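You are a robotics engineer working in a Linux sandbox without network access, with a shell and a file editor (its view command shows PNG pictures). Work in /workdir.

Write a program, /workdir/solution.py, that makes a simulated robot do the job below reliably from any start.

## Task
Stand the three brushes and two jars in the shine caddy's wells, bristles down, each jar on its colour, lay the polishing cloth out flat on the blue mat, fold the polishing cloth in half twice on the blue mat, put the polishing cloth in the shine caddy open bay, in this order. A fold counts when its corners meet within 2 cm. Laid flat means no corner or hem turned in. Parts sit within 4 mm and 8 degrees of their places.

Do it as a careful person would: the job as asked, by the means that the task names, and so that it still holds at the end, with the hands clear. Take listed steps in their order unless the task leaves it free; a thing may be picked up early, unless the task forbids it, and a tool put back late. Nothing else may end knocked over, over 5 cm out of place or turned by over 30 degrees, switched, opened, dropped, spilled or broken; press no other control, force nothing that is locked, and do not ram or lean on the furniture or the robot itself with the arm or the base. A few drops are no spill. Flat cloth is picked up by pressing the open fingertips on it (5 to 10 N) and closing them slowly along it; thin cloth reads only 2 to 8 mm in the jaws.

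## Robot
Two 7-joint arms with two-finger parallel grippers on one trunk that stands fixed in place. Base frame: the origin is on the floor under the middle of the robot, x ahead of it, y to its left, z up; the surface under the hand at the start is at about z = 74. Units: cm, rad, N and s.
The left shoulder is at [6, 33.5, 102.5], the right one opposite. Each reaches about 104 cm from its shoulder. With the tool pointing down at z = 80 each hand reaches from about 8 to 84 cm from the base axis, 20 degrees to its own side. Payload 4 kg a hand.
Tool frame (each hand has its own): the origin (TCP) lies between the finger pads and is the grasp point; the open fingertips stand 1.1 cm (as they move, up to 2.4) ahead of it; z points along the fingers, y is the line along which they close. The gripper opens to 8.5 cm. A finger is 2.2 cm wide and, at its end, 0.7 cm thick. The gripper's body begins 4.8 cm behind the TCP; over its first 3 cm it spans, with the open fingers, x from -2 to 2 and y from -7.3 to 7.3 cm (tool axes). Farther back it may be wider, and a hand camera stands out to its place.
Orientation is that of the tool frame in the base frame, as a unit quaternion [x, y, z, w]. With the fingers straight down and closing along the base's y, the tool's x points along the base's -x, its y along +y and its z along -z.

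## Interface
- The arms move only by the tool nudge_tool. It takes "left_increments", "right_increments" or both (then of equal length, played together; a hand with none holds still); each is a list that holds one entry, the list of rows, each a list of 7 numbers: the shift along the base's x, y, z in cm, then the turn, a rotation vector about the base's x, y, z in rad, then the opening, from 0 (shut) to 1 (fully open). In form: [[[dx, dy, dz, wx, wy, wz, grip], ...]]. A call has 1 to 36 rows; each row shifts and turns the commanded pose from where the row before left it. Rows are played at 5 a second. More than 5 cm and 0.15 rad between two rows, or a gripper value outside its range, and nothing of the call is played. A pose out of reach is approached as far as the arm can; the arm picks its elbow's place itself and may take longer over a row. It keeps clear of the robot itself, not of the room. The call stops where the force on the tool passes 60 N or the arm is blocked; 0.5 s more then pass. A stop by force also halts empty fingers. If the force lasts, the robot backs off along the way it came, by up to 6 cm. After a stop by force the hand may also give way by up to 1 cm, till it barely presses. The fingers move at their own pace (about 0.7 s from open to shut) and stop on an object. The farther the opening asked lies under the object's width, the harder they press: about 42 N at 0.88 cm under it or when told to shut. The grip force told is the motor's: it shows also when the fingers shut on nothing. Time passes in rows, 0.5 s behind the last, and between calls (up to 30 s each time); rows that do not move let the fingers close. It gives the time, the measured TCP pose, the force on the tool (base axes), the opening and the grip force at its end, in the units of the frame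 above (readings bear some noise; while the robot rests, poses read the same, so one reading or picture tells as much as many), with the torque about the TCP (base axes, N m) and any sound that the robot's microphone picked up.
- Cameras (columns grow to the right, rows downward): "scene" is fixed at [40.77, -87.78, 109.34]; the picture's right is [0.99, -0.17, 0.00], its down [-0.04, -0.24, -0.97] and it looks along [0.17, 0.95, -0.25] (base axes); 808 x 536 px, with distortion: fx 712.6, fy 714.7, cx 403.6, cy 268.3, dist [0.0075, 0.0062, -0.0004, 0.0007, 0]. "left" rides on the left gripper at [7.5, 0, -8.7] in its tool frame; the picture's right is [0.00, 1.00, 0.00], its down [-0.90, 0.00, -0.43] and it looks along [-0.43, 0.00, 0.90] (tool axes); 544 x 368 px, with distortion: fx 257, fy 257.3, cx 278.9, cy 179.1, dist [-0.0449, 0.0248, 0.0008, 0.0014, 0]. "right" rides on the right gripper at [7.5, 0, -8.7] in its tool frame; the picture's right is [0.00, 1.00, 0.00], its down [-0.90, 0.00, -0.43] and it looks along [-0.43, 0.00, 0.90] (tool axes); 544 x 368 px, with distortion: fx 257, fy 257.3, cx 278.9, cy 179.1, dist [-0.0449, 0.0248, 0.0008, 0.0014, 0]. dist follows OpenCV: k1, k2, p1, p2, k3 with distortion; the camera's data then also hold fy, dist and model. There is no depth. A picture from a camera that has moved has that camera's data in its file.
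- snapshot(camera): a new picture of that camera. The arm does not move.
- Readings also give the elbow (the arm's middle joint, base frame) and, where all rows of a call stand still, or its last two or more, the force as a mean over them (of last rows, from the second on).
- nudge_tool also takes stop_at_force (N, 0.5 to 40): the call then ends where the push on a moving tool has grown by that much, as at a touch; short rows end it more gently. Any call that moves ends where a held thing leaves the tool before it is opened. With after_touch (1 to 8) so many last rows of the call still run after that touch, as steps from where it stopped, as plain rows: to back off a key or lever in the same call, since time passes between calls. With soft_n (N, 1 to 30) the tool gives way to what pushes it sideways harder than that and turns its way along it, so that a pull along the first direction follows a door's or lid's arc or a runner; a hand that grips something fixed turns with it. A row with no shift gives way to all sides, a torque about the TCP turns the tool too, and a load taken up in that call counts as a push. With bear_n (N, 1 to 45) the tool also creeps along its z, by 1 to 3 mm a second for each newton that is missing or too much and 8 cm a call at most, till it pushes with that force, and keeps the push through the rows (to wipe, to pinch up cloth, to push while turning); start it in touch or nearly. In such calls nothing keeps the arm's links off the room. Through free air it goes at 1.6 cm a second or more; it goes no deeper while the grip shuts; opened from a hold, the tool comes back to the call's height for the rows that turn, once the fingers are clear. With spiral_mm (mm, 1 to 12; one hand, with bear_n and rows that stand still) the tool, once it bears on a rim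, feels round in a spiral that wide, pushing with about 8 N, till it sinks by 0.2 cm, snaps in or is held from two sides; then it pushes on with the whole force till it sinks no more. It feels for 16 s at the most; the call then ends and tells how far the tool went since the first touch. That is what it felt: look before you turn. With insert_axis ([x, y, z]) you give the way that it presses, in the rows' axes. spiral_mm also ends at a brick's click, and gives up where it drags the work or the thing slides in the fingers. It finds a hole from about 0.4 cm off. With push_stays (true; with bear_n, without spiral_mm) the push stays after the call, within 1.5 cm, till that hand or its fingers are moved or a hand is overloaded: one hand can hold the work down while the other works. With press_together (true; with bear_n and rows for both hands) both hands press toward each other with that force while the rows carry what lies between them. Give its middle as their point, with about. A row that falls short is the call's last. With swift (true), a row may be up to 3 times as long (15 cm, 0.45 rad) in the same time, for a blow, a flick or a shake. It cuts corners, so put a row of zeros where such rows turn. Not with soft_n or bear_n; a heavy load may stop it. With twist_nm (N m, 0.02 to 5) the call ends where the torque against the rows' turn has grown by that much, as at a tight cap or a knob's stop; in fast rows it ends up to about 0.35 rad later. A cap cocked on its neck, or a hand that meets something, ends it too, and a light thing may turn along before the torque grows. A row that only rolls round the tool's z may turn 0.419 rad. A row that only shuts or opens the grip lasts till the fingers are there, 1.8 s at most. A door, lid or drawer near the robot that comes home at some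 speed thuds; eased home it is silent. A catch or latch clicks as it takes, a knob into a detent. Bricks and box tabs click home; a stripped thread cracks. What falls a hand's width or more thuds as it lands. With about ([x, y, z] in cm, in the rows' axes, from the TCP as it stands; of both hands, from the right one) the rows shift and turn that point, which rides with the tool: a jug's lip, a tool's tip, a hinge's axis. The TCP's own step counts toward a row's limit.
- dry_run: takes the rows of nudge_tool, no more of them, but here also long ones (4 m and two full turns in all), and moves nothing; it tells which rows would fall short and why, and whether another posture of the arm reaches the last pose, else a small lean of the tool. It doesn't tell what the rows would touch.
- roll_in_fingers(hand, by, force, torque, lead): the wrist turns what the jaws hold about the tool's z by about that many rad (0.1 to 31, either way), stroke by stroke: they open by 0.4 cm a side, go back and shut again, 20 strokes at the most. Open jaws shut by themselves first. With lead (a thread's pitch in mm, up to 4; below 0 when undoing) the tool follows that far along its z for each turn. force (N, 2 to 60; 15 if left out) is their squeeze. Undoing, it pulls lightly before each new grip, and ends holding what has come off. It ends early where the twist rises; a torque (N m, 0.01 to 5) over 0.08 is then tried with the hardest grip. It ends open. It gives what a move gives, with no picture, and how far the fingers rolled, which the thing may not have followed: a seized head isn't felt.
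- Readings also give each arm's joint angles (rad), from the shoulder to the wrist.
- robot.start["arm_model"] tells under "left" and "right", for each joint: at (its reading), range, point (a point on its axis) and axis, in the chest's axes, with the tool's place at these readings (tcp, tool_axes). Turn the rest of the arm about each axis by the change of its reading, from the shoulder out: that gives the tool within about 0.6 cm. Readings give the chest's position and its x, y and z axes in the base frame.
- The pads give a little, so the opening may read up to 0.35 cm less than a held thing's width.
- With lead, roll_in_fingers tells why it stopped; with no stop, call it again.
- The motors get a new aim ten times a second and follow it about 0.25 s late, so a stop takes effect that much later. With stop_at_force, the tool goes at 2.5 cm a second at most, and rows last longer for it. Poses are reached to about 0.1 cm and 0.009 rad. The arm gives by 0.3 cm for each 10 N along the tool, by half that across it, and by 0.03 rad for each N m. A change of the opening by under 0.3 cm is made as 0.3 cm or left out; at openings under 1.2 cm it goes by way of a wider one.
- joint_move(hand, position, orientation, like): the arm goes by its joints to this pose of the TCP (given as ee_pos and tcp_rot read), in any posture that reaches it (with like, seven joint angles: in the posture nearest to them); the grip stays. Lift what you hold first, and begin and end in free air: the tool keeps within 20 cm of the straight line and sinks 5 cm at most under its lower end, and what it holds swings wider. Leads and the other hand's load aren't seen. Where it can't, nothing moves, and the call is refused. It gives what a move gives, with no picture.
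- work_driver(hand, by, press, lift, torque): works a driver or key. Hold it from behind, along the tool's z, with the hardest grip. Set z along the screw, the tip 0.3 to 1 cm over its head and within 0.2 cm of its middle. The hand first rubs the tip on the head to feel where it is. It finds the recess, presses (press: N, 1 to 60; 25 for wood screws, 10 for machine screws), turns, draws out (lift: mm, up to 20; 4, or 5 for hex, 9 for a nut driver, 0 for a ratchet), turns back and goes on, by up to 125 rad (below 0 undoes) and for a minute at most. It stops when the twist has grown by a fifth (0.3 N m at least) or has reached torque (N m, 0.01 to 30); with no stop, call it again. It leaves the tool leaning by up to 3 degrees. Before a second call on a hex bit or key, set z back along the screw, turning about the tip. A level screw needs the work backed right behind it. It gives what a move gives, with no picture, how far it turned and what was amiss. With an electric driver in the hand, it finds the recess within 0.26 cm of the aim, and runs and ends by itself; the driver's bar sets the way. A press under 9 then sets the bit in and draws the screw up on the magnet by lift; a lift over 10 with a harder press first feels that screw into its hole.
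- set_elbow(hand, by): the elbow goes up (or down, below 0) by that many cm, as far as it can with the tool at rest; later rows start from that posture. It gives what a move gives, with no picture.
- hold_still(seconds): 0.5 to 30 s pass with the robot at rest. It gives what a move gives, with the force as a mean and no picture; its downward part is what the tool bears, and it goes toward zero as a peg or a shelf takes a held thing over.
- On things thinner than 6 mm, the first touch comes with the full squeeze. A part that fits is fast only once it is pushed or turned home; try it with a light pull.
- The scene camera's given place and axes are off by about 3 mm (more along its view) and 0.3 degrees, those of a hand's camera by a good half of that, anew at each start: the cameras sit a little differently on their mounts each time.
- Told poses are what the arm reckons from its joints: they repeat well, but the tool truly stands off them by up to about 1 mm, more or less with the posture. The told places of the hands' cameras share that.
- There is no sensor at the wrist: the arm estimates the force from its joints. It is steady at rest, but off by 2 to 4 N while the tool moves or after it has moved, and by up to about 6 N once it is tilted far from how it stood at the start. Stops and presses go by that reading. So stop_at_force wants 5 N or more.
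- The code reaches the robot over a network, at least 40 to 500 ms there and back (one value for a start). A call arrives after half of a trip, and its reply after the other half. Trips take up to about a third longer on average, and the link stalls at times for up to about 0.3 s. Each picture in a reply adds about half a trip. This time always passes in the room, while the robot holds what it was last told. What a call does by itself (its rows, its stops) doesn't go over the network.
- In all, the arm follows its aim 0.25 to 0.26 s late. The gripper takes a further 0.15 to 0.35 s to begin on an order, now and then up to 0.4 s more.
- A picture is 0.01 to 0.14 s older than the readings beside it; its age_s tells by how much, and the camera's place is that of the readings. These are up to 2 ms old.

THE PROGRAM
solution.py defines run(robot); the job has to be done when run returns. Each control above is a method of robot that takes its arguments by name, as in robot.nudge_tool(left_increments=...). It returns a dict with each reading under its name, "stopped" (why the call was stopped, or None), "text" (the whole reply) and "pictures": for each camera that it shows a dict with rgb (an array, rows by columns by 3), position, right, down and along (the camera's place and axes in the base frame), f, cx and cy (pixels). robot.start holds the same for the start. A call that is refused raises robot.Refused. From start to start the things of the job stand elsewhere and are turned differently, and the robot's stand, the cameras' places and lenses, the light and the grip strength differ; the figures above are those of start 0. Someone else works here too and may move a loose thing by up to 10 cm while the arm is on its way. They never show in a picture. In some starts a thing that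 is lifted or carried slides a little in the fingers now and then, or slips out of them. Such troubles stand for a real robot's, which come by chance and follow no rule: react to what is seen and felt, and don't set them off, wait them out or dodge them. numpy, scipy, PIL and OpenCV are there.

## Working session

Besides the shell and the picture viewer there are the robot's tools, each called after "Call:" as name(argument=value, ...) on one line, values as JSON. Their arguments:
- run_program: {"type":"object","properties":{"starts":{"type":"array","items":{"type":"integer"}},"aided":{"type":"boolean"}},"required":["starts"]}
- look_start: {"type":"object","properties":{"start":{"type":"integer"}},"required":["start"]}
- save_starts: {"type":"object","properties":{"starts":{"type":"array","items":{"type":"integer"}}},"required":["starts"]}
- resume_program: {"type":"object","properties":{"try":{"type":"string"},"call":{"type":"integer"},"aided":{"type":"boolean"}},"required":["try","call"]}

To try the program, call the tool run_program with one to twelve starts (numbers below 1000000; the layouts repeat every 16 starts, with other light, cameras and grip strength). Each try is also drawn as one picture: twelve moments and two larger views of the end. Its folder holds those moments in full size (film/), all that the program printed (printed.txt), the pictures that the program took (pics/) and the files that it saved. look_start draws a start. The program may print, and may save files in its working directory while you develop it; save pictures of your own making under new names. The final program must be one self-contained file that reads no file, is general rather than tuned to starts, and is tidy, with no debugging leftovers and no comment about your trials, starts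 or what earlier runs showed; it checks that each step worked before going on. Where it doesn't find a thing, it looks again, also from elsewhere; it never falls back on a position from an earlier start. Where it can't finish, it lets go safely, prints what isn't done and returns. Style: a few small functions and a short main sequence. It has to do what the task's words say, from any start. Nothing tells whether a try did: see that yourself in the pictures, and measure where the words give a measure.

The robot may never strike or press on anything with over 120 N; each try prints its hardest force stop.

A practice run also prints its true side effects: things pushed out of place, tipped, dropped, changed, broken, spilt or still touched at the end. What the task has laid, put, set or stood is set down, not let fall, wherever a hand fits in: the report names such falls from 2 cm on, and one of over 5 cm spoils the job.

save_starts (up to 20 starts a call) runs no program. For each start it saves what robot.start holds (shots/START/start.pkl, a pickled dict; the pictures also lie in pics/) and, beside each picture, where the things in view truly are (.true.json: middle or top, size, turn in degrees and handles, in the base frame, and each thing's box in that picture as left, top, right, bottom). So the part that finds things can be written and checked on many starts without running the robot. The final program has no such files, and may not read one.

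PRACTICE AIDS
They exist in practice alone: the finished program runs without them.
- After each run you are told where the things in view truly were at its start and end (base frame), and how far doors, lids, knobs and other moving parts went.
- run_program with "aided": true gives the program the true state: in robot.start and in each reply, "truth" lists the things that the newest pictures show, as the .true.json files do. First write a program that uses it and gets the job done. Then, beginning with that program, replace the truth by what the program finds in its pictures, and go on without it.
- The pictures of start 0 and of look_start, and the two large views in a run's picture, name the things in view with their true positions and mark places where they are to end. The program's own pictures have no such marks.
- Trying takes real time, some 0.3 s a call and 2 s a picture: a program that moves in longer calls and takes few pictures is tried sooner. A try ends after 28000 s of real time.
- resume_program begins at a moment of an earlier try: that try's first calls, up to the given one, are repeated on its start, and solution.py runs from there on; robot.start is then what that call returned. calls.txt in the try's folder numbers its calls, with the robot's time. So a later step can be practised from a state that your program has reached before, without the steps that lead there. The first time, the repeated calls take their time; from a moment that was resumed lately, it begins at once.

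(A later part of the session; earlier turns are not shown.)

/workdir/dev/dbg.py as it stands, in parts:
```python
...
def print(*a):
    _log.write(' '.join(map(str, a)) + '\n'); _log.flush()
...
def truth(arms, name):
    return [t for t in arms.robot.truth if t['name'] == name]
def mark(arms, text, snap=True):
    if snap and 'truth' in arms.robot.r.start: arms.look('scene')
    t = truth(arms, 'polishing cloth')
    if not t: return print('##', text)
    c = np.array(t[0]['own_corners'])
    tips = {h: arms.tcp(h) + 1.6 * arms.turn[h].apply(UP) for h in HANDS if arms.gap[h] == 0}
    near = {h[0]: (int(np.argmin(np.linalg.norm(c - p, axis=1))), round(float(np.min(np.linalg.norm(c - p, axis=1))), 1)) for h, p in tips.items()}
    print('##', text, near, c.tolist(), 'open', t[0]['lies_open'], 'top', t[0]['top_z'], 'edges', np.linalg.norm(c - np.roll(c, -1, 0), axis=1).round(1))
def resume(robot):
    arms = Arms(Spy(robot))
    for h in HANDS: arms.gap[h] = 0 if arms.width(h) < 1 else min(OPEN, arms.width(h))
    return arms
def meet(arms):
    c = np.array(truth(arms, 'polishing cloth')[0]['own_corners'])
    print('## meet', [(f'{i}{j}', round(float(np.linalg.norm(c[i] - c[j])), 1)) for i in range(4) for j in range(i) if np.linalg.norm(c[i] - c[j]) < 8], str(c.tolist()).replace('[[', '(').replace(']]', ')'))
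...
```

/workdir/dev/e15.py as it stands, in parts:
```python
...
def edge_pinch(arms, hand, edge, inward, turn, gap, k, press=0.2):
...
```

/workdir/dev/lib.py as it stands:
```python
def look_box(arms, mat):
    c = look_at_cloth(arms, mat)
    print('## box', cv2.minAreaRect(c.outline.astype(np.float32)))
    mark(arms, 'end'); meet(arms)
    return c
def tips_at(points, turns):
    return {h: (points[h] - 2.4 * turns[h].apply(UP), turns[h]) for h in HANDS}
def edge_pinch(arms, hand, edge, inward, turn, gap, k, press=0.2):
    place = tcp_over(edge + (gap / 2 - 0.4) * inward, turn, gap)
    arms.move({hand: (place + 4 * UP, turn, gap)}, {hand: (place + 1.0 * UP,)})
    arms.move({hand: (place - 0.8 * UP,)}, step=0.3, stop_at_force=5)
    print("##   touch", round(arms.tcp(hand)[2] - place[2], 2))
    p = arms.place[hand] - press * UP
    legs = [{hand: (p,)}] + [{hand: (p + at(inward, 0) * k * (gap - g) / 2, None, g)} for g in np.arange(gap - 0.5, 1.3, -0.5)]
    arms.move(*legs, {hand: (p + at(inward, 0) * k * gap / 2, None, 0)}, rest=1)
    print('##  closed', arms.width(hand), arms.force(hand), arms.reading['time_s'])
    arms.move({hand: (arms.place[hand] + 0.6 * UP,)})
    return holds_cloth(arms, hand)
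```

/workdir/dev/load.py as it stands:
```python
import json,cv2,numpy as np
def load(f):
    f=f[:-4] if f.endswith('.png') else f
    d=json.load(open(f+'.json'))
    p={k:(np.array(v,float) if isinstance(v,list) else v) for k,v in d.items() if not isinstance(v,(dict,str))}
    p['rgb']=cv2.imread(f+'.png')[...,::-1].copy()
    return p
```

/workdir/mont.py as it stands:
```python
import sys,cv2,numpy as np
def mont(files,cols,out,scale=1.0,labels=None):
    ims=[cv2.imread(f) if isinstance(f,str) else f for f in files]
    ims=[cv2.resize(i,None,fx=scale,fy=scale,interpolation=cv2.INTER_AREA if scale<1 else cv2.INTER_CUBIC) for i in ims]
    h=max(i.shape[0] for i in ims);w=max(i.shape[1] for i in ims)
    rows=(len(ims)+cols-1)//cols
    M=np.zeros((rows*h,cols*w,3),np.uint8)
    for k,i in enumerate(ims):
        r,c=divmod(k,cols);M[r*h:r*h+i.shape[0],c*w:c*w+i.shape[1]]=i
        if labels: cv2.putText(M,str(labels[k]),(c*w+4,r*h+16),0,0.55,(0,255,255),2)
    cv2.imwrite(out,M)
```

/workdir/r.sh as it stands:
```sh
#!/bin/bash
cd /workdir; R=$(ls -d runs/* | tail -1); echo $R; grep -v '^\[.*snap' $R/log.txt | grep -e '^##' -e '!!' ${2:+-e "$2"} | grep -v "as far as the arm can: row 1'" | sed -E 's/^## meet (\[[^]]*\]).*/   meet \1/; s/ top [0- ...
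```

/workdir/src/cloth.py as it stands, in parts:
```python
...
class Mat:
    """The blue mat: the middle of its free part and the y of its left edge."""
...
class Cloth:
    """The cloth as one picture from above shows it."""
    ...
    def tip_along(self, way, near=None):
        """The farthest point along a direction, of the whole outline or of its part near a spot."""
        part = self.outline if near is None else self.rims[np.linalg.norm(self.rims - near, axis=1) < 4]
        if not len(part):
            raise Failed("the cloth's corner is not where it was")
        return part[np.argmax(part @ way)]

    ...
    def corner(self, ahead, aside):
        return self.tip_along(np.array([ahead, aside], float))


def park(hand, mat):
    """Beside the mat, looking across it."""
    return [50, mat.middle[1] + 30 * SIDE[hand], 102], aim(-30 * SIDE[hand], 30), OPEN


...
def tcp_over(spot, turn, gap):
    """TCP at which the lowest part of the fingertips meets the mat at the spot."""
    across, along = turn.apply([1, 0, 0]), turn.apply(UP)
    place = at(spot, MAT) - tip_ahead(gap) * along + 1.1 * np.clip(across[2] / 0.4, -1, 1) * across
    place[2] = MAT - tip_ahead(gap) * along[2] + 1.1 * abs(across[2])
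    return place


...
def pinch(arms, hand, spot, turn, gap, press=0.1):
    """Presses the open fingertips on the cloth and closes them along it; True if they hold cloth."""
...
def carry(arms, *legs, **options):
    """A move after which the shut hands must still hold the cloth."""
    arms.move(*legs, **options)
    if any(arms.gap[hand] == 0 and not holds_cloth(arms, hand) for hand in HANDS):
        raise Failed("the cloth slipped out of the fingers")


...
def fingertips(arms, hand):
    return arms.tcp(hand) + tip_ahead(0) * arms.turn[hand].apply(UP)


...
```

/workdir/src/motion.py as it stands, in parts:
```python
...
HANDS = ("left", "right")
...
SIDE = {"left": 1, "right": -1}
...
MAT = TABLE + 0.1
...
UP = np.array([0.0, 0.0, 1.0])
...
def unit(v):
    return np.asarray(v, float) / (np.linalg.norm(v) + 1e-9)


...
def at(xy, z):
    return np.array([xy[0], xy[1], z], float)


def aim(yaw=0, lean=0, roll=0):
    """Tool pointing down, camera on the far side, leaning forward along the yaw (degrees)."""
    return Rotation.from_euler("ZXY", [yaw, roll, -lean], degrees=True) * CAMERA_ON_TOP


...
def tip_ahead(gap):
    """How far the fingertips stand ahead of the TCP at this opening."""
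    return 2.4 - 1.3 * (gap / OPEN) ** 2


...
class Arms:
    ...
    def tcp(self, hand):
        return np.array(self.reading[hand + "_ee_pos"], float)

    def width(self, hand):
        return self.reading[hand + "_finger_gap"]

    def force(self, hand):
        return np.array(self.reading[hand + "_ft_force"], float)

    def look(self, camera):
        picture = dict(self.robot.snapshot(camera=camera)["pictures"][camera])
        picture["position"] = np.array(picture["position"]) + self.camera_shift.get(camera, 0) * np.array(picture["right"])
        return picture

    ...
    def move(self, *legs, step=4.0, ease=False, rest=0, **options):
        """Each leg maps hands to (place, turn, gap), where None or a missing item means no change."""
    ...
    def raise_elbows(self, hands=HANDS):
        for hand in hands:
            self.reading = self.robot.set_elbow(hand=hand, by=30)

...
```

```bash
cd /workdir && python3 - <<'E'
import json,glob
T=json.load(open('runs/034_start1/truth.json'))
print(type(T), list(T) if isinstance(T,dict) else len(T))
for k in (T if isinstance(T,dict) else [0]):
    v=T[k]
    if isinstance(v,list):
        for t in v:
            if t['name'] in('polishing cloth','shine caddy','blue mat'): print(k,json.dumps(t)[:900])
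E
cat show.py crop.py | head -60; ls runs/024_start4 runs/024_start4/film | head -40
```

```text
import sys,glob,os
from mont import *
R=sys.argv[1] if len(sys.argv)>1 and sys.argv[1]!='-' else sorted(glob.glob('runs/*'))[-1]
if not os.path.isdir(R): R=glob.glob(f'runs/{int(R):03d}_*')[0]
lo=int(sys.argv[2]) if len(sys.argv)>2 else 1
hi=int(sys.argv[3]) if len(sys.argv)>3 else 99999
f=[x for x in sorted(glob.glob(R+'/pics/*.png'),key=lambda x:int(os.path.basename(x).split('_')[0])) if lo<=int(os.path.basename(x).split('_')[0])<=hi]
ims=[cv2.resize(cv2.imread(x),(544,368),interpolation=cv2.INTER_AREA) for x in f]
cols=3 if len(f)<=9 else 4
mont(ims,cols,sys.argv[4] if len(sys.argv)>4 else 'v/a.png',1.0 if len(f)<=6 else 0.8 if len(f)<=12 else 0.7,[os.path.basename(x)[:-4] for x in f])
print(R,len(f))
import sys,glob,os,cv2,numpy as np
sys.path[:0]=['.','dev']
exec(open('src/motion.py').read()+open('src/vision.py').read())
from load import *; from mont import *
R=sorted(glob.glob('runs/*'))[-1] if len(sys.argv)<2 or sys.argv[1]=='-' else glob.glob('runs/'+sys.argv[1]+'*')[0]
fs=[x for x in sorted(glob.glob(R+'/pics/*.png'),key=lambda x:int(os.path.basename(x).split('_')[0])) if '000_' not in x]
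if len(sys.argv)>2: fs=eval('fs['+sys.argv[2]+']')
ims=[]
for f in fs:
    p=load(f); m=green(p['rgb']).astype(np.uint8); m=cv2.morphologyEx(m,cv2.MORPH_OPEN,np.ones((5,5),np.uint8))
    n,lab,st,c=cv2.connectedComponentsWithStats(m)
    if n<2: continue
    x,y,w,h,_=st[1+np.argmax(st[1:,4])]; s=int(max(w,h)*1.25)+30
    ims.append(cv2.resize(cv2.getRectSubPix(p['rgb'],(s,s),(x+w/2,y+h/2))[...,::-1],(360,360),interpolation=cv2.INTER_CUBIC))
mont(ims,min(4,len(ims)),'v/a.png',1.0,[os.path.basename(x)[:-4] for x in fs])
runs/024_start4:
calls.txt
film
film.png
log.txt
pics
printed.txt
solution.py

runs/024_start4/film:
00_162s.png
01_171s.png
02_195s.png
03_202s.png
04_207s.png
05_216s.png
06_231s.png
07_244s.png
08_246s.png
09_251s.png
10_267s.png
11_267s.pngTraceback (most recent call last):
  File "<stdin>", line 2, in <module>
FileNotFoundError: [Errno 2] No such file or directory: 'runs/034_start1/truth.json'
```

```bash
cd /workdir && python3 - <<'E'
import json,glob
f=sorted(glob.glob('shots/4/pics/*.true.json'))
print(f)
for t in json.load(open(f[-1])) if isinstance(json.load(open(f[-1])),list) else json.load(open(f[-1]))['things']:
    if t['name'] in('polishing cloth','shine caddy','blue mat'): print(json.dumps(t)[:1200])
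E
cat > dev/e16.py <<'E'
def grab(arms, hand, mat, tip, inward, turn, inset, gap, press=0.1):
    arms.move({hand: (None, None, gap)}, {hand: (tcp_over(tip + inset * inward, turn, gap) + 3 * UP - 6 * turn.apply(UP), turn)})
    tip = Cloth(arms.look(hand), mat).tip_along(-inward, tip)
    print('## pinch', tip, pinch(arms, hand, tip + inset * inward, turn, gap, press), arms.width(hand))
    return fingertips(arms, hand)
def fold2(arms, mat):
    arms.raise_elbows()
    cloth = look_box(arms, mat)
    near = grab(arms, 'right', mat, cloth.corner(-1, -1), unit([1, 1]), aim(45, 0), 1.7, 5.0)
    arms.move({'left': (at(cloth.corner(1, -1) + [-8, 8], MAT + 18), aim(-45, 30))})
    far = grab(arms, 'left', mat, cloth.corner(1, -1), unit([-1, 1]), aim(-45, 30), 1.6, 3.6)
    mark(arms, 'took')
    spots = {'left': far, 'right': near}
    def A(y, h, l):
        turns = {'left': aim(-45, 30), 'right': aim(45, l)}
        return {k: (at([spots[k][0], y], MAT + h) - 2.4 * turns[k].apply(UP), turns[k]) for k in HANDS}
    yh = 6
    carry(arms, A(near[1] + 1, 5, 0), step=2)
    mark(arms, 'up')
    carry(arms, A(7, 15, 10), A(8, 27, 10), step=3)
    carry(arms, A(yh - 3, 27, 10), ease=True, rest=6, step=2)
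    mark(arms, 'hang'); meet(arms)
    carry(arms, A(yh - 2.5, 24.5, 10), A(yh + 9, 13, 20), A(yh + 20, 6, 30), step=1.5)
    mark(arms, 'dragged'); meet(arms)
    arms.look('left'); arms.look('right')
    carry(arms, A(yh + 16, 9, 30), A(yh + 10, 8, 20), A(yh + 4, 4, 10), A(yh + 1.2, 0.9, 0), step=1.5)
    mark(arms, 'laid'); meet(arms)
    arms.move({hand: (None, None, 3) for hand in HANDS}, rest=1)
    arms.move({hand: (arms.place[hand] + 5 * UP,) for hand in HANDS}, {hand: (arms.place[hand] + [-3, 8 * SIDE[hand], 16],) for hand in HANDS})
    return look_box(arms, mat)
def run(robot):
    arms = resume(robot)
    mat = Mat([70.8, 13], 31)
    fold2(arms, mat)
E
cat > mk.sh <<'E'
#!/bin/bash
cd /workdir; cat src/motion.py src/vision.py src/shapes.py src/parts.py src/cloth.py dev/dbg.py dev/lib.py ${@:-dev/e1.py} > solution.py; python3 -c "import solution" ; rm -f log.txt; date
E
./mk.sh dev/e16.py
```

```text
['shots/4/pics/000_left.true.json', 'shots/4/pics/000_right.true.json', 'shots/4/pics/000_scene.true.json']
{"name": "polishing cloth", "centre": [77.2, 4.6, 76.1], "corners": [[84.4, -3.6, 74.3], [86.7, 10.8, 76.1], [70.2, 12.6, 77.3], [74.4, -1.9, 74.6]], "top_z": 80.7, "own_corners": [[70.2, 12.6, 77.3], [68.8, 5.5, 74.2], [83.0, 1.4, 74.2], [86.7, 10.8, 76.1]], "lies_open": 0.25, "box": [256, 321, 384, 377]}
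{"name": "blue mat", "top": [70.8, 13.0, 74.1], "size": [36.0, 37.0], "yaw": -90.0}
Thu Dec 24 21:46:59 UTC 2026
```

Call:
resume_program(try="024_start4", call=109, aided=true)

```text
start 4: the program crashed; ended at 262 s after 23 calls; force stops 0; side effects: polishing cloth is still touched; picture: runs/036_start4/film.png
truly, at the start (base frame, cm): black cream jar middle [65.2, -13.6, 76.9], turned 0.0 degrees; brown cream jar middle [57.4, -13.6, 76.9], turned 0.0 degrees; dauber brush middle [71.8, -13.3, 78.7], turned -90.0 degrees; dauber brush middle [71.8, -21.3, 78.7], turned -90.0 degrees; shine brush middle [61.2, -21.3, 76.8], turned 0.0 degrees; polishing cloth middle [77.2, 4.6, 76.1], its own corners [[70.2, 12.6, 77.3], [68.8, 5.5, 74.2], [83.0, 1.4, 74.2], [86.7, 10.8, 76.1]], 25% lying open; blue mat top [70.8, 13.0, 74.1], turned -90.0 degrees; shine caddy open bay top [64.3, -17.3, 74.8], turned 0.0 degrees; thumb nut middle [55.8, -31.2, 74.7], turned -90.0 degrees; spacer middle [55.8, -36.8, 75.7], turned -90.0 degrees; thumb nut middle [62.0, -31.2, 74.7], turned -90.0 degrees; spacer middle [62.0, -36.8, 75.7], turned -90.0 degrees; thumb nut middle [68.2, -31.2, 74.7], turned -90.0 degrees; spacer middle [68.2, -36.8, 75.7], turned -90.0 degrees; sole brush middle [56.3, -46.5, 76.0], turned -88.0 degrees; sole brush middle [62.5, -46.5, 76.0], turned -91.0 degrees
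truly, at the end (base frame, cm): black cream jar middle [65.2, -13.6, 76.9], turned 0.0 degrees; brown cream jar middle [57.5, -13.7, 76.9], turned 0.0 degrees; dauber brush middle [71.8, -13.3, 78.7], turned -90.0 degrees; dauber brush middle [71.8, -21.3, 78.7], turned -90.0 degrees; shine brush middle [61.2, -21.3, 76.8], turned 0.0 degrees; polishing cloth middle [63.0, 11.3, 74.6], its own corners [[55.4, -0.6, 76.7], [56.1, -0.7, 74.6], [55.0, 23.4, 74.2], [54.4, 22.6, 74.3]], 46% lying open; blue mat top [70.8, 13.0, 74.1], turned -90.0 degrees; shine caddy open bay top [64.3, -17.3, 74.8], turned 0.0 degrees; shine caddy middle [71.0, -17.3, 75.4], turned 0.0 degrees; thumb nut middle [55.8, -31.2, 74.7], turned -90.0 degrees; thumb nut middle [62.0, -31.2, 74.7], turned -90.0 degrees; shiny stud middle [95.4, 14.8, 90.8], turned -90.0 degrees; suede brush middle [68.3, 36.3, 76.0], turned -2.0 degrees; thumb nut middle [68.2, -31.2, 74.7], turned -90.0 degrees; navy cream jar middle [57.3, 36.3, 76.1], turned -90.0 degrees; spacer middle [55.8, -36.8, 75.7], turned -90.0 degrees
Traceback (most recent call last):
  File "solution.py", line 1013, in run
    fold2(arms, mat)
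    ~~~~~^^^^^^^^^^^
  File "solution.py", line 997, in fold2
    carry(arms, A(near[1] + 1, 5, 0), step=2)
    ~~~~~^^^^^^^^^^^^^^^^^^^^^^^^^^^^^^^^^^^^
  File "solution.py", line 758, in carry
    raise Failed("the cloth slipped out of the fingers")
<run_path>.Failed: the cloth slipped out of the fingers
```

```bash
cd /workdir && ./r.sh 40 && python3 crop.py - 
```

```text
runs/036_start4
## box ((63.5950813293457, 11.754190444946289), (26.23297691345215, 16.718523025512695), 89.70158386230469)
## end {} [[55.3, -0.6, 74.9], [55.8, 0.0, 74.8], [55.9, 24.8, 74.2], [55.4, 24.5, 74.4]] open 0.51 edges [ 0.8 24.8  0.6 25.1]
   meet [(10, 0.8), (32, 0.6)]
## pinch [55.4 -0.6] True 0.36
   !! [left hand out of reach: row 5 (row 5: the arm would meet the other arm; short by 3.5 c]
   !! [left hand out of reach: row 2 (row 2: the arm would meet the other arm; short by 3.4 c]
   !! [left hand out of reach: row 2 (row 2: the arm would meet the other arm; short by 2.6 c]
## pinch [70.2 -1.7] False 0.0
## took {l: (0, 20.9), r: (1, 1.8)} [[55.4, -0.6, 76.5], [56.0, -0.8, 74.4], [55.0, 23.4, 74.2], [54.4, 22.6, 74.3]] open 0.46 edges [ 2.2 24.2  1.  23.3]
   !! [left hand out of reach: row 1 (row 1: the arm would meet the other arm; short by 1.2 c, right hand out of reach, approached as far as the arm can: row 1 (row 1: the arm would meet the other arm
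```

View /workdir/v/a.png

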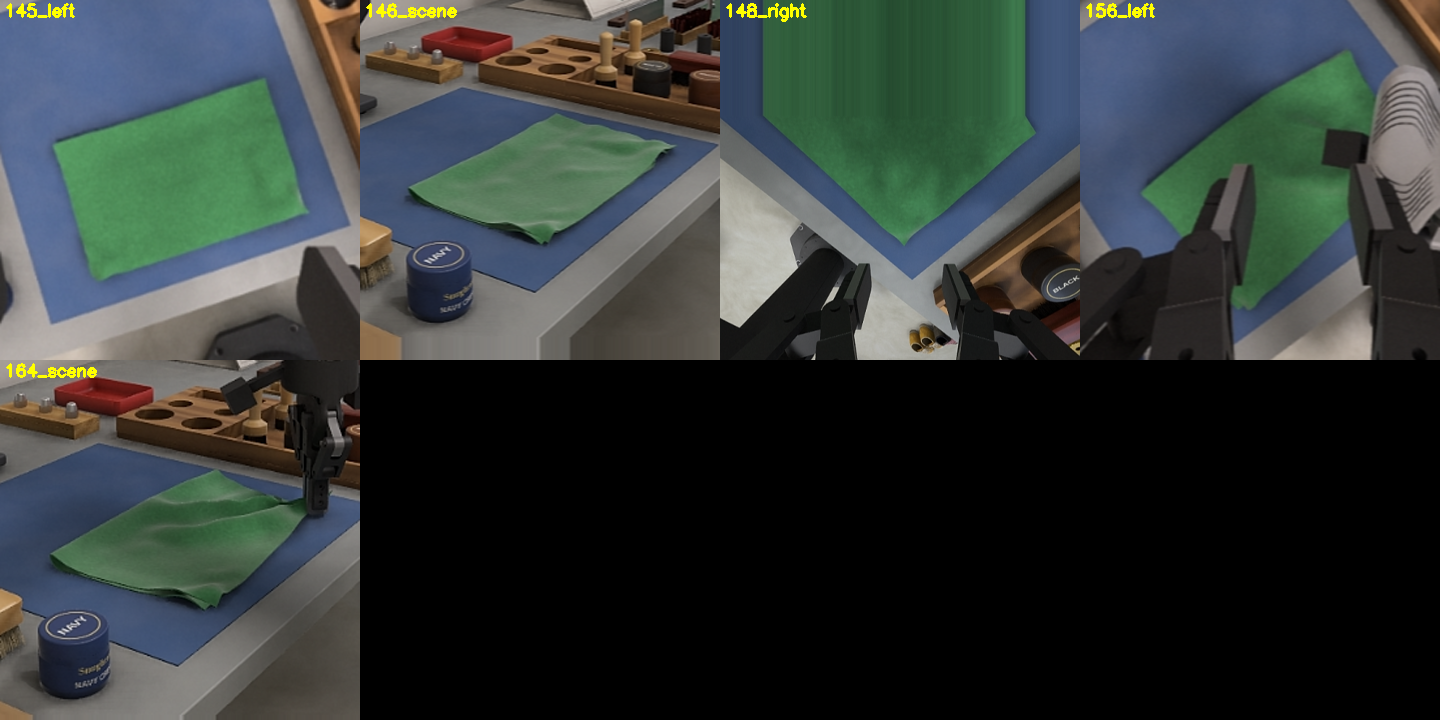

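```bash
cd /workdir && cat > dev/e17.py <<'E'
def fold2(arms, mat):
    arms.raise_elbows()
    cloth = look_box(arms, mat)
    arms.move({'left': park('left', mat)})
    edge = (cloth.corner(-1, -1) + cloth.corner(1, -1)) / 2
    h = 'right'
    print('## pinch', edge, edge_pinch(arms, h, edge, np.array([0, 1.0]), aim(0, 0), 3.0, 0.0), arms.width(h))
    mark(arms, 'took')
    near = fingertips(arms, h)
    def A(y, z, l, r=0):
        turn = aim(0, l, r)
        return {h: (at([near[0], y], MAT + z) - 2.4 * turn.apply(UP), turn)}
    yh = 0
    carry(arms, A(near[1] + 1, 5, 0), step=2)
    mark(arms, 'up')
    carry(arms, A(7, 15, 15), A(8, 27, 20), step=3)
    carry(arms, A(yh - 3, 27, 20), ease=True, rest=6, step=2)
    mark(arms, 'hang'); meet(arms)
    carry(arms, A(yh - 2.5, 24.5, 20), A(yh + 9, 13, 20, 15), A(yh + 20, 6, 20, 30), step=1.5)
    mark(arms, 'dragged'); meet(arms)
    carry(arms, A(yh + 16, 9, 20, 20), A(yh + 10, 8, 20, 10), A(yh + 4, 4, 10), A(yh + 1.2, 0.9, 0), step=1.5)
    mark(arms, 'laid'); meet(arms)
    arms.move({h: (None, None, 3)}, rest=1)
    arms.move({h: (arms.place[h] + 5 * UP,)}, {h: (arms.place[h] + [-3, 8 * SIDE[h], 16],)})
    return look_box(arms, mat)
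def run(robot):
    arms = resume(robot)
    mat = Mat([70.8, 13], 31)
    fold2(arms, mat)
E
./mk.sh dev/e17.py
```

```text
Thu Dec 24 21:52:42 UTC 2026
```

Call:
resume_program(try="024_start4", call=109, aided=true)

```text
start 4: the program ran to its end; ended at 266 s after 27 calls; force stops 0; side effects: none; picture: runs/037_start4/film.png
truly, at the start (base frame, cm): black cream jar middle [65.2, -13.6, 76.9], turned 0.0 degrees; brown cream jar middle [57.4, -13.6, 76.9], turned 0.0 degrees; dauber brush middle [71.8, -13.3, 78.7], turned -90.0 degrees; dauber brush middle [71.8, -21.3, 78.7], turned -90.0 degrees; shine brush middle [61.2, -21.3, 76.8], turned 0.0 degrees; polishing cloth middle [77.2, 4.6, 76.1], its own corners [[70.2, 12.6, 77.3], [68.8, 5.5, 74.2], [83.0, 1.4, 74.2], [86.7, 10.8, 76.1]], 25% lying open; blue mat top [70.8, 13.0, 74.1], turned -90.0 degrees; shine caddy open bay top [64.3, -17.3, 74.8], turned 0.0 degrees; thumb nut middle [55.8, -31.2, 74.7], turned -90.0 degrees; spacer middle [55.8, -36.8, 75.7], turned -90.0 degrees; thumb nut middle [62.0, -31.2, 74.7], turned -90.0 degrees; spacer middle [62.0, -36.8, 75.7], turned -90.0 degrees; thumb nut middle [68.2, -31.2, 74.7], turned -90.0 degrees; spacer middle [68.2, -36.8, 75.7], turned -90.0 degrees; sole brush middle [56.3, -46.5, 76.0], turned -88.0 degrees; sole brush middle [62.5, -46.5, 76.0], turned -91.0 degrees
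truly, at the end (base frame, cm): black cream jar middle [65.2, -13.6, 76.9], turned 0.0 degrees; brown cream jar middle [57.5, -13.7, 76.9], turned 0.0 degrees; dauber brush middle [71.8, -13.3, 78.7], turned -90.0 degrees; dauber brush middle [71.8, -21.3, 78.7], turned -90.0 degrees; shine brush middle [61.2, -21.3, 76.8], turned 0.0 degrees; polishing cloth middle [66.0, 4.5, 75.2], its own corners [[56.5, 1.2, 74.2], [57.9, 2.7, 74.2], [63.9, 3.9, 74.2], [59.4, -1.3, 75.5]], 28% lying open; blue mat top [70.8, 13.0, 74.1], turned -90.0 degrees; shine caddy open bay top [64.3, -17.3, 74.8], turned 0.0 degrees; thumb nut middle [55.8, -31.2, 74.7], turned -90.0 degrees; thumb nut middle [62.0, -31.2, 74.7], turned -90.0 degrees; spacer middle [55.8, -36.8, 75.7], turned -90.0 degrees; spacer middle [62.0, -36.8, 75.7], turned -90.0 degrees; thumb nut middle [68.2, -31.2, 74.7], turned -90.0 degrees; shine caddy middle [71.0, -17.3, 75.4], turned 0.0 degrees; spacer middle [68.2, -36.8, 75.7], turned -90.0 degrees; navy cream jar middle [57.3, 36.3, 76.1], turned -90.0 degrees
truly, parts that move: brown carton back bottom flap turns from 90 (shut) to 0 (open) degrees: 0 at the start, 0 to 0 on the way, 0 at the end; brown carton right wall turns from 90 (shut) to 0 (open) degrees: 2 at the start, 2 to 2 on the way, 2 at the end; brown carton back wall turns from 90 (shut) to 0 (open) degrees: 178 at the start, 178 to 178 on the way, 178 at the end; brown carton right top flap turns from 90 (shut) to 0 (open) degrees: -0 at the start, -0 to -0 on the way, -0 at the end; brown carton back top flap turns from 90 (shut) to 0 (open) degrees: 0 at the start, 0 to 0 on the way, 0 at the end
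```

```bash
cd /workdir && ./r.sh 40 && python3 crop.py - 2:
```

```text
runs/037_start4
## box ((63.5950813293457, 11.754190444946289), (26.23297691345215, 16.718523025512695), 89.70158386230469)
## end {} [[55.3, -0.6, 74.9], [55.8, 0.0, 74.8], [55.9, 24.8, 74.2], [55.4, 24.5, 74.4]] open 0.51 edges [ 0.8 24.8  0.6 25.1]
   meet [(10, 0.8), (32, 0.6)]
##   touch 0.35
##  closed 0.75 [-1.7  2.3  2.3] 235.9
## pinch [63.6  -1.05] True 0.6
## took {r: (0, 7.5)} [[56.2, -1.4, 75.3], [55.7, -0.3, 74.7], [56.0, 24.7, 74.2], [55.3, 23.7, 74.4]] open 0.48 edges [ 1.3 25.   1.2 25.1]
## up {r: (0, 7.1)} [[57.3, -1.3, 77.3], [55.8, -0.3, 74.9], [56.0, 24.7, 74.2], [55.1, 23.1, 74.2]] open 0.48 edges [ 3.  25.   1.8 24.7]
## hang {r: (0, 6.8)} [[58.8, -6.2, 97.7], [59.9, -1.4, 82.2], [64.1, 3.9, 74.2], [60.6, -4.9, 76.9]] open 0.12 edges [16.3 10.5  9.8 20.9]
   meet [(31, 6.4)]
## dragged {r: (0, 7.1)} [[57.3, 17.8, 77.3], [57.9, 2.8, 74.2], [63.9, 3.9, 74.2], [59.5, -1.1, 75.7]] open 0.38 edges [15.3  6.1  6.8 19.1]
   meet [(21, 6.1), (31, 4.5), (32, 6.8)]
## laid {r: (2, 3.2)} [[56.4, 1.2, 74.7], [57.9, 2.6, 74.2], [63.9, 3.9, 74.2], [59.4, -1.3, 75.5]] open 0.27 edges [2.1 6.1 7.  4. ]
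   meet [(10, 2.1), (20, 8.0), (21, 6.1), (30, 4.0), (31, 4.4), (32, 7.0)]
## box ((66.10423278808594, 2.6665353775024414), (16.051753997802734, 19.636388778686523), 81.69432830810547)
## end {} [[56.5, 1.2, 74.2], [57.9, 2.7, 74.2], [63.9, 3.9, 74.2], [59.4, -1.3, 75.5]] open 0.28 edges [2.1 6.1 7.  4. ]
   meet [(10, 2.1), (20, 7.9), (21, 6.1), (30, 4.0), (31, 4.5), (32, 7.0)]
```

View /workdir/v/a.png

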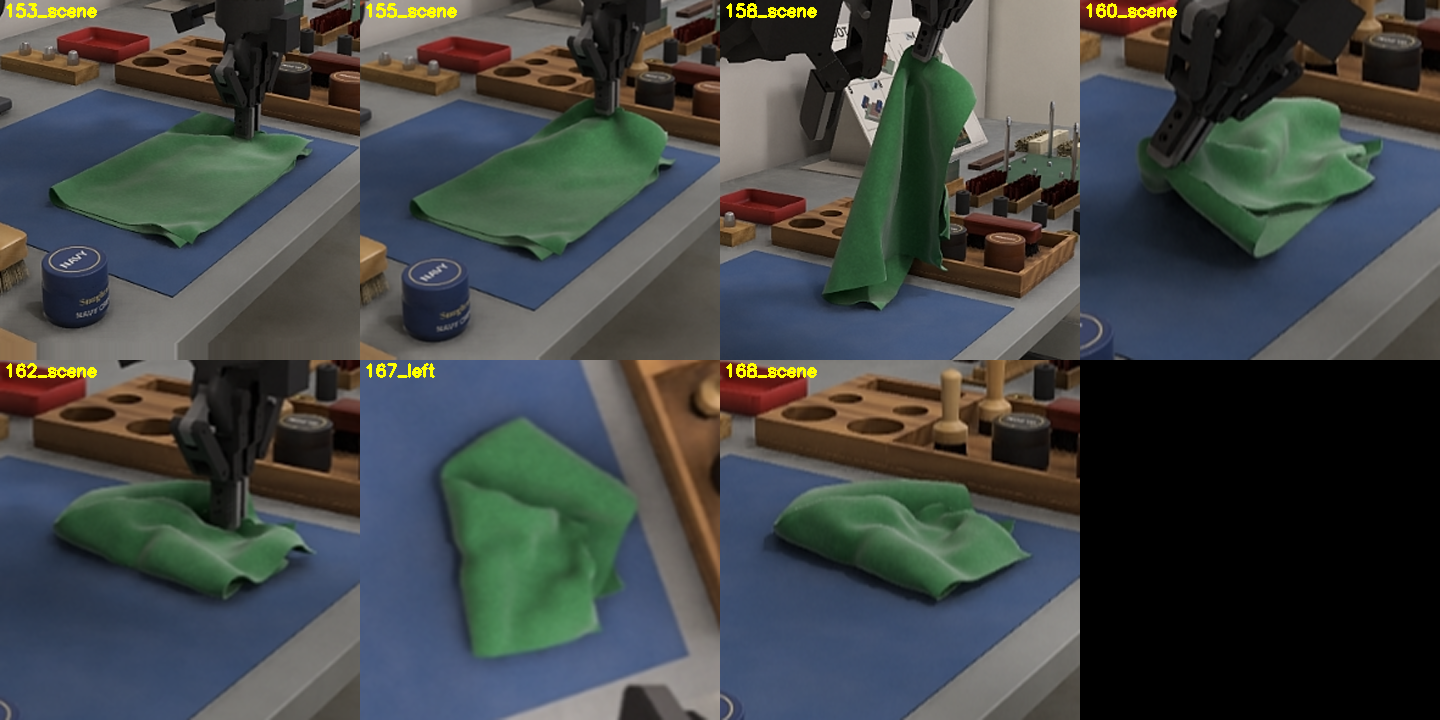

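```bash
cd /workdir && cat > dev/e16.py <<'E'
def grab(arms, hand, mat, tip, inward, turn, inset, gap, press=0.1):
    arms.move({hand: (None, None, gap)}, {hand: (tcp_over(tip + inset * inward, turn, gap) + 3 * UP - 6 * turn.apply(UP), turn)})
    tip = Cloth(arms.look(hand), mat).tip_along(-inward, tip)
    print('## pinch', tip, pinch(arms, hand, tip + inset * inward, turn, gap, press), arms.width(hand))
    return fingertips(arms, hand)
def fold2(arms, mat):
    arms.raise_elbows()
    cloth = look_box(arms, mat)
    arms.move({'left': (at(cloth.corner(1, -1) + [-8, 8], MAT + 18), aim(-45, 30))})
    far = grab(arms, 'left', mat, cloth.corner(1, -1), unit([-1, 1]), aim(-45, 30), 1.4, 3.4)
    near = grab(arms, 'right', mat, cloth.corner(-1, -1), unit([1, 1]), aim(45, 25), 1.9, 4.6)
    mark(arms, 'took')
    spots = {'left': far, 'right': near}
    def A(y, h, l):
        turns = {'left': aim(-45, 30), 'right': aim(45, l)}
        return {k: (at([spots[k][0], y], MAT + h) - 2.4 * turns[k].apply(UP), turns[k]) for k in HANDS}
    yh = 6
    carry(arms, A(near[1] + 1, 5, 25), step=2)
    mark(arms, 'up')
    carry(arms, A(7, 15, 25), A(8, 27, 25), step=3)
    carry(arms, A(yh - 3, 27, 25), ease=True, rest=6, step=2)
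    mark(arms, 'hang'); meet(arms)
    carry(arms, A(yh - 2.5, 24.5, 25), A(yh + 9, 13, 25), A(yh + 20, 6, 35), step=1.5)
    mark(arms, 'dragged'); meet(arms)
    carry(arms, A(yh + 16, 9, 30), A(yh + 10, 8, 25), A(yh + 4, 4, 25), A(yh + 1.2, 1.1, 25), step=1.5)
    mark(arms, 'laid'); meet(arms)
    arms.move({hand: (None, None, 3) for hand in HANDS}, rest=1)
    arms.move({hand: (arms.place[hand] + 5 * UP,) for hand in HANDS}, {hand: (arms.place[hand] + [-3, 8 * SIDE[hand], 16],) for hand in HANDS})
    return look_box(arms, mat)
def run(robot):
    arms = resume(robot)
    mat = Mat([70.8, 13], 31)
    fold2(arms, mat)
E
./mk.sh dev/e16.py
```

```text
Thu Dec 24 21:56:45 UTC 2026
```

Call:
resume_program(try="024_start4", call=109, aided=true)

```text
start 4: the program ran to its end; ended at 280 s after 35 calls; force stops 0; side effects: none; picture: runs/038_start4/film.png
truly, at the start (base frame, cm): black cream jar middle [65.2, -13.6, 76.9], turned 0.0 degrees; brown cream jar middle [57.4, -13.6, 76.9], turned 0.0 degrees; dauber brush middle [71.8, -13.3, 78.7], turned -90.0 degrees; dauber brush middle [71.8, -21.3, 78.7], turned -90.0 degrees; shine brush middle [61.2, -21.3, 76.8], turned 0.0 degrees; polishing cloth middle [77.2, 4.6, 76.1], its own corners [[70.2, 12.6, 77.3], [68.8, 5.5, 74.2], [83.0, 1.4, 74.2], [86.7, 10.8, 76.1]], 25% lying open; blue mat top [70.8, 13.0, 74.1], turned -90.0 degrees; shine caddy open bay top [64.3, -17.3, 74.8], turned 0.0 degrees; thumb nut middle [55.8, -31.2, 74.7], turned -90.0 degrees; spacer middle [55.8, -36.8, 75.7], turned -90.0 degrees; thumb nut middle [62.0, -31.2, 74.7], turned -90.0 degrees; spacer middle [62.0, -36.8, 75.7], turned -90.0 degrees; thumb nut middle [68.2, -31.2, 74.7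], turned -90.0 degrees; spacer middle [68.2, -36.8, 75.7], turned -90.0 degrees; sole brush middle [56.3, -46.5, 76.0], turned -88.0 degrees; sole brush middle [62.5, -46.5, 76.0], turned -91.0 degrees
truly, at the end (base frame, cm): black cream jar middle [65.2, -13.6, 76.9], turned 0.0 degrees; brown cream jar middle [57.5, -13.7, 76.9], turned 0.0 degrees; dauber brush middle [71.8, -13.3, 78.7], turned -90.0 degrees; dauber brush middle [71.8, -21.3, 78.7], turned -90.0 degrees; shine brush middle [61.2, -21.3, 76.8], turned 0.0 degrees; polishing cloth middle [66.0, 13.0, 74.9], its own corners [[57.2, 4.8, 75.5], [70.5, 16.1, 74.9], [65.8, 3.1, 74.9], [55.7, 8.9, 75.6]], 30% lying open; blue mat top [70.8, 13.0, 74.1], turned -90.0 degrees; shine caddy open bay top [64.3, -17.3, 74.8], turned 0.0 degrees; thumb nut middle [55.8, -31.2, 74.7], turned -90.0 degrees; thumb nut middle [62.0, -31.2, 74.7], turned -90.0 degrees; spacer middle [55.8, -36.8, 75.7], turned -90.0 degrees; spacer middle [62.0, -36.8, 75.7], turned -90.0 degrees; thumb nut middle [68.2, -31.2, 74.7], turned -90.0 degrees; shine caddy middle [71.0, -17.3, 75.4], turned 0.0 degrees; spacer middle [68.2, -36.8, 75.7], turned -90.0 degrees; navy cream jar middle [57.3, 36.3, 76.1], turned -90.0 degrees
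truly, parts that move: brown carton back wall turns from 90 (shut) to 0 (open) degrees: 178 at the start, 178 to 178 on the way, 178 at the end; brown carton back top flap turns from 90 (shut) to 0 (open) degrees: 0 at the start, 0 to 0 on the way, 0 at the end; brown carton back bottom flap turns from 90 (shut) to 0 (open) degrees: 0 at the start, 0 to 0 on the way, 0 at the end
```

```bash
cd /workdir && ./r.sh 40 && python3 crop.py - 2:
```

```text
runs/038_start4
## box ((63.5950813293457, 11.754190444946289), (26.23297691345215, 16.718523025512695), 89.70158386230469)
## end {} [[55.3, -0.6, 74.9], [55.8, 0.0, 74.8], [55.9, 24.8, 74.2], [55.4, 24.5, 74.4]] open 0.51 edges [ 0.8 24.8  0.6 25.1]
   meet [(10, 0.8), (32, 0.6)]
## pinch [71.4 -0.9] True 0.36
## pinch [56.6 -1.1] True 0.36
## took {l: (1, 13.8), r: (1, 2.3)} [[56.7, -1.1, 75.8], [57.1, -0.7, 74.9], [55.6, 23.4, 74.2], [55.2, 22.5, 74.4]] open 0.45 edges [ 1.1 24.2  1.  23.7]
## up {l: (1, 14.0), r: (0, 2.6)} [[57.0, -0.2, 79.6], [58.4, -1.6, 74.8], [55.6, 23.4, 74.2], [55.2, 22.5, 74.4]] open 0.44 edges [ 5.2 25.2  1.  23.4]
## hang {l: (1, 12.2), r: (0, 2.7)} [[57.0, 0.6, 101.5], [73.4, 3.4, 89.9], [64.2, 6.8, 74.2], [55.7, 3.6, 80.0]] open 0.1 edges [20.3 18.5 10.8 21.7]
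   meet []
## dragged {l: (1, 10.8), r: (0, 2.6)} [[57.0, 23.6, 80.0], [70.2, 17.3, 74.9], [65.3, 5.9, 75.1], [55.7, 8.9, 75.7]] open 0.45 edges [15.5 12.4 10.1 15.4]
   meet []
## laid {l: (2, 6.7), r: (0, 2.6)} [[57.1, 4.8, 75.6], [70.5, 16.1, 74.9], [65.2, 4.2, 74.2], [55.6, 8.6, 75.5]] open 0.3 edges [17.5 13.  10.6  4.1]
   meet [(30, 4.1)]
## box ((65.55768585205078, 11.084832191467285), (20.256576538085938, 15.792950630187988), 2.4195189476013184)
## end {} [[57.2, 4.8, 75.5], [70.5, 16.1, 74.9], [65.8, 3.1, 74.9], [55.7, 8.9, 75.6]] open 0.3 edges [17.5 13.8 11.7  4.4]
   meet [(30, 4.4)]
```

View /workdir/v/a.png

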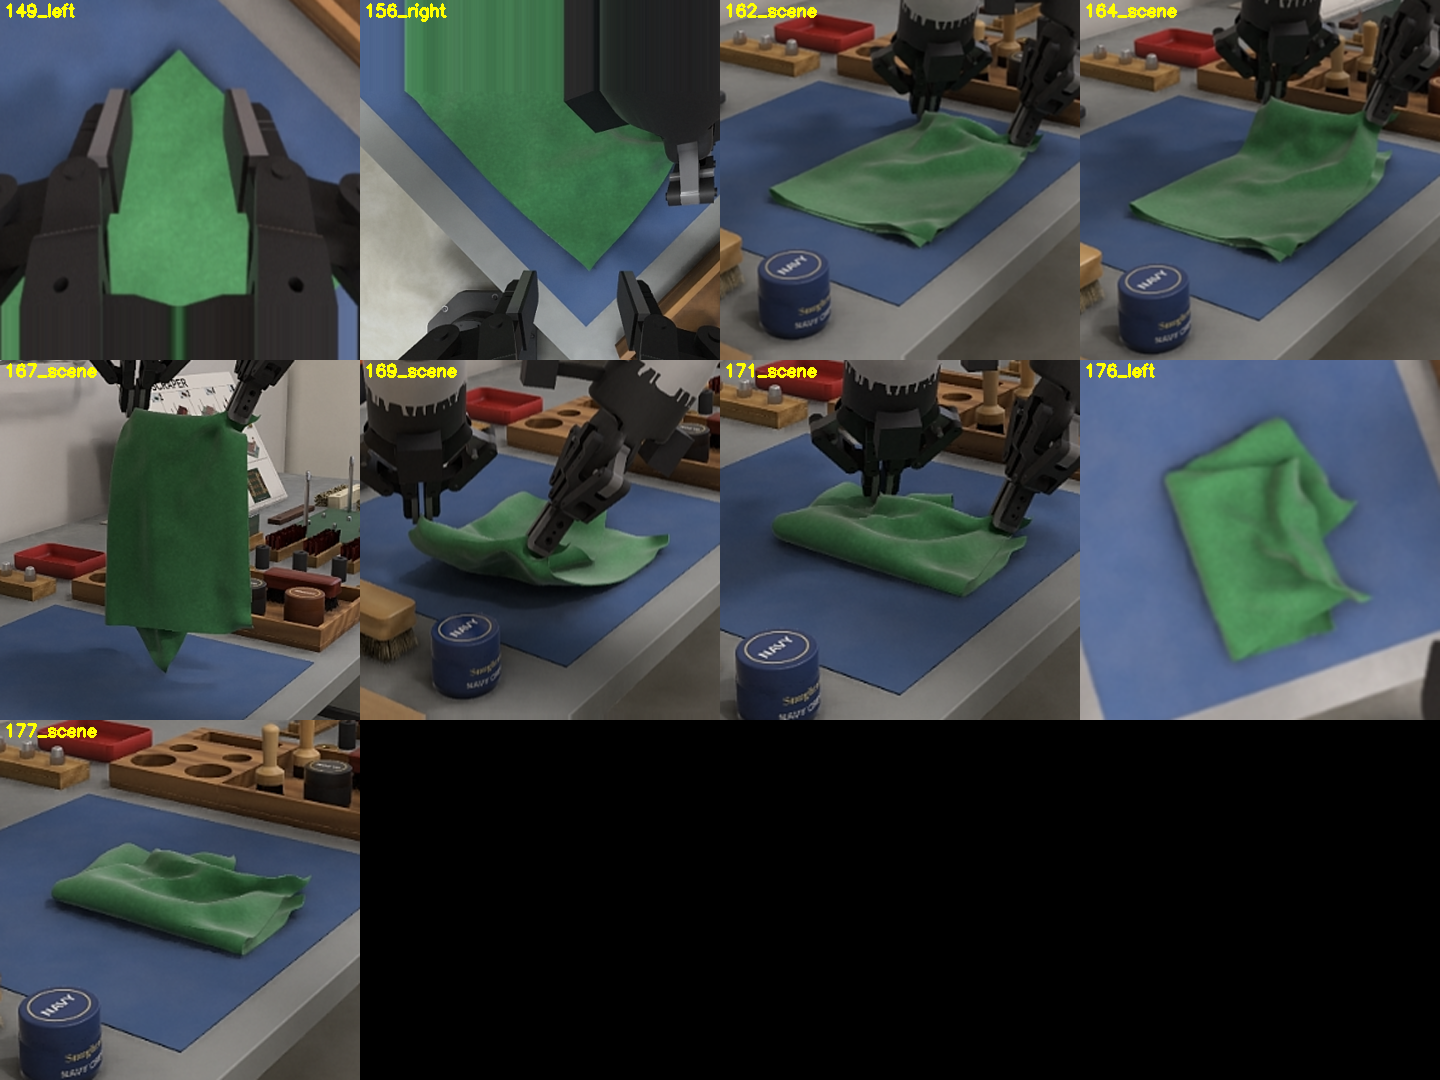

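```bash
cd /workdir && cat dev/e14.py | head -50; cat > dev/e18.py <<'E'
def wide_pinch(arms, hand, spot, turn, gap, force, step=0.5):
    place = tcp_over(spot, turn, gap)
    arms.move({hand: (place + 5 * UP, turn, gap)}, {hand: (place + 1.0 * UP,)})
    arms.move({hand: (place - 0.8 * UP,)}, step=0.3, stop_at_force=5)
    print("##   touch", round(arms.tcp(hand)[2] - place[2], 2))
    base = arms.place[hand] - force / 17 * UP
    along = turn.apply(UP)
    P = lambda g: base + (tip_ahead(gap) - tip_ahead(g)) * along
    arms.move({hand: (base,)}, rest=2)
    print('## force', arms.force(hand))
    gs = np.arange(gap - step, 1.2, -step)
    half = len(gs) // 2
    arms.move(*[{hand: (P(g), None, g)} for g in gs[:half]], rest=2)
    print('## force', arms.force(hand), arms.width(hand))
    mark(arms, 'half')
    arms.move(*[{hand: (P(g), None, g)} for g in gs[half:]], {hand: (P(0), None, 0)}, rest=2)
    print('## force', arms.force(hand), arms.width(hand))
    mark(arms, 'shut')
    arms.move({hand: (arms.place[hand] + 8 * UP,)}, step=1)
    print('## width', arms.width(hand))
    mark(arms, 'up')
def run(robot):
    arms = resume(robot)
    mat = Mat([70.8, 13], 31)
    arms.move({'left': park('left', mat)})
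    arms.raise_elbows()
    wide_pinch(arms, 'right', np.array([57.3, 12]), aim(0, 0), 8.0, 7)
E
./mk.sh dev/e18.py
```

```text
def corners(arms):
    arms.look('scene')
    return np.array(truth(arms, 'polishing cloth')[0]['own_corners'])
def trial(arms, hand, spot, lean, gap, press, slow):
    turn = aim(0, lean)
    place = tcp_over(spot, turn, gap)
    a = corners(arms)
    arms.move({hand: (place + 4 * UP, turn, gap)}, {hand: (place + UP,)})
    f0 = arms.force(hand)[2]
    arms.move({hand: (place - 0.8 * UP,)}, step=0.3, stop_at_force=5)
    t = arms.tcp(hand)[2] - place[2]
    p = arms.place[hand]
    arms.move({hand: (p - press * UP,)}, rest=2)
    f1, t1 = arms.force(hand)[2], arms.tcp(hand)[2] - place[2]
    t0 = arms.reading['time_s']
    arms.move(*[{hand: (None, None, g)} for g in np.repeat(np.arange(gap - 0.33, 1.25, -0.33), slow)], {hand: (None, None, 0)}, rest=1)
    w, f2, dt = arms.width(hand), arms.force(hand)[2], arms.reading['time_s'] - t0
    arms.move({hand: (p + 1.5 * UP,)}, step=0.8)
    b = corners(arms)
    d = lambda c, i, j: np.linalg.norm(c[i] - c[j])
    print(f'## {spot} lean {lean} gap {gap} press {press} slow {slow}: touch {t:.2f} {t1:.2f} f {f0} {f1} {f2} dt {dt:.1f} w {w} {arms.width(hand)} top {d(b,0,3)-d(a,0,3):.1f} lower {d(b,1,2)-d(a,1,2):.1f}')
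    arms.move({hand: (p + 0.3 * UP,)})
    arms.move({hand: (None, None, 1.5)}, {hand: (p - 0.1 * UP,)}, {hand: (None, None, gap + 1)}, rest=1)
    arms.move({hand: (p + 4 * UP,)})
def run(robot):
    arms = resume(robot)
    arms.move({'left': ([54, 12, 86], aim(0, 40), 3.2)})
    for x, y, lean, gap, press, slow in ((56.9, 18, 47, 3.2, 1.2, 0), (56.4, 6, 47, 3.2, 1.2, 0), (57.3, 12.4, 47, 3.2, 1.2, 0), (68.5, 12, 25, 3.2, 1.2, 0)):
        trial(arms, 'left', np.array([x, y]), lean, gap, press, slow)
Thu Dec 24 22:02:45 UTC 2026
```

Call:
resume_program(try="024_start4", call=109, aided=true)

```text
start 4: the program ran to its end; ended at 239 s after 12 calls; force stops 0; side effects: polishing cloth is still touched; picture: runs/039_start4/film.png
truly, at the start (base frame, cm): black cream jar middle [65.2, -13.6, 76.9], turned 0.0 degrees; brown cream jar middle [57.4, -13.6, 76.9], turned 0.0 degrees; dauber brush middle [71.8, -13.3, 78.7], turned -90.0 degrees; dauber brush middle [71.8, -21.3, 78.7], turned -90.0 degrees; shine brush middle [61.2, -21.3, 76.8], turned 0.0 degrees; polishing cloth middle [77.2, 4.6, 76.1], its own corners [[70.2, 12.6, 77.3], [68.8, 5.5, 74.2], [83.0, 1.4, 74.2], [86.7, 10.8, 76.1]], 25% lying open; blue mat top [70.8, 13.0, 74.1], turned -90.0 degrees; shine caddy open bay top [64.3, -17.3, 74.8], turned 0.0 degrees; thumb nut middle [55.8, -31.2, 74.7], turned -90.0 degrees; spacer middle [55.8, -36.8, 75.7], turned -90.0 degrees; thumb nut middle [62.0, -31.2, 74.7], turned -90.0 degrees; spacer middle [62.0, -36.8, 75.7], turned -90.0 degrees; thumb nut middle [68.2, -31.2, 74.7], turned -90.0 degrees; spacer middle [68.2, -36.8, 75.7], turned -90.0 degrees; sole brush middle [56.3, -46.5, 76.0], turned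 -88.0 degrees; sole brush middle [62.5, -46.5, 76.0], turned -91.0 degrees
truly, at the end (base frame, cm): black cream jar middle [65.2, -13.6, 76.9], turned 0.0 degrees; brown cream jar middle [57.5, -13.7, 76.9], turned 0.0 degrees; dauber brush middle [71.8, -21.3, 78.7], turned -90.0 degrees; shine brush middle [61.2, -21.3, 76.8], turned 0.0 degrees; polishing cloth middle [61.6, 12.4, 77.6], its own corners [[52.3, 9.6, 75.2], [53.2, 8.8, 74.7], [53.7, 19.9, 74.2], [53.2, 14.4, 75.0]], 33% lying open; blue mat top [70.8, 13.0, 74.1], turned -90.0 degrees; shine caddy open bay top [64.3, -17.3, 74.8], turned 0.0 degrees; navy cream jar middle [57.3, 36.3, 76.1], turned -90.0 degrees; suede brush middle [68.3, 36.3, 76.0], turned -2.0 degrees; brown carton right bottom flap middle [58.3, 50.5, 74.5], turned to -0.0 degrees (shut 90.0, open 0.0); brown carton back bottom flap middle [57.9, 54.0, 75.2], turned to 0.0 degrees (shut 90.0, open 0.0); brown carton right wall middle [67.3, 50.5, 74.5], turned to 2.0 degrees (shut 90.0, open 0.0); brown carton back wall middle [67.3, 54.0, 75.2], turned to 178.0 degrees (shut 90.0, open 0.0); shine caddy middle [71.0, -17.3, 75.4], turned 0.0 degrees; lace box middle [81.0, 36.3, 75.3], turned 2.0 degrees; brown carton right top flap middle [76.3, 50.5, 74.5], turned to -0.0 degrees (shut 90.0, open 0.0)
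truly, parts that move: brown carton right bottom flap turns from 90 (shut) to 0 (open) degrees: -0 at the start, -0 to -0 on the way, -0 at the end; brown carton back bottom flap turns from 90 (shut) to 0 (open) degrees: 0 at the start, 0 to 0 on the way, 0 at the end; brown carton right wall turns from 90 (shut) to 0 (open) degrees: 2 at the start, 2 to 2 on the way, 2 at the end; brown carton back wall turns from 90 (shut) to 0 (open) degrees: 178 at the start, 178 to 178 on the way, 178 at the end; brown carton right top flap turns from 90 (shut) to 0 (open) degrees: -0 at the start, -0 to -0 on the way, -0 at the end
```

```bash
cd /workdir && ./r.sh 40 && python3 crop.py -
```

```text
runs/039_start4
##   touch 0.34
## force [-0.6  0.3  6. ]
## force [-1.3  0.7  5.4] 5.04
## half {} [[54.5, 1.1, 74.9], [55.2, 1.5, 74.8], [56.0, 24.8, 74.2], [54.9, 22.7, 74.2]] open 0.49 edges [ 0.8 23.3  2.4 21.6]
## force [-1.4 -1.2  5. ] 0.47
## shut {r: (3, 8.4)} [[53.4, 4.1, 75.1], [54.5, 3.0, 74.8], [55.3, 23.6, 74.2], [53.6, 19.3, 74.2]] open 0.45 edges [ 1.6 20.6  4.6 15.2]
## width 0.47
## up {r: (3, 9.1)} [[52.3, 9.6, 75.2], [53.2, 8.8, 74.7], [53.7, 19.9, 74.2], [53.2, 14.4, 75.0]] open 0.33 edges [ 1.3 11.1  5.6  4.9]
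```

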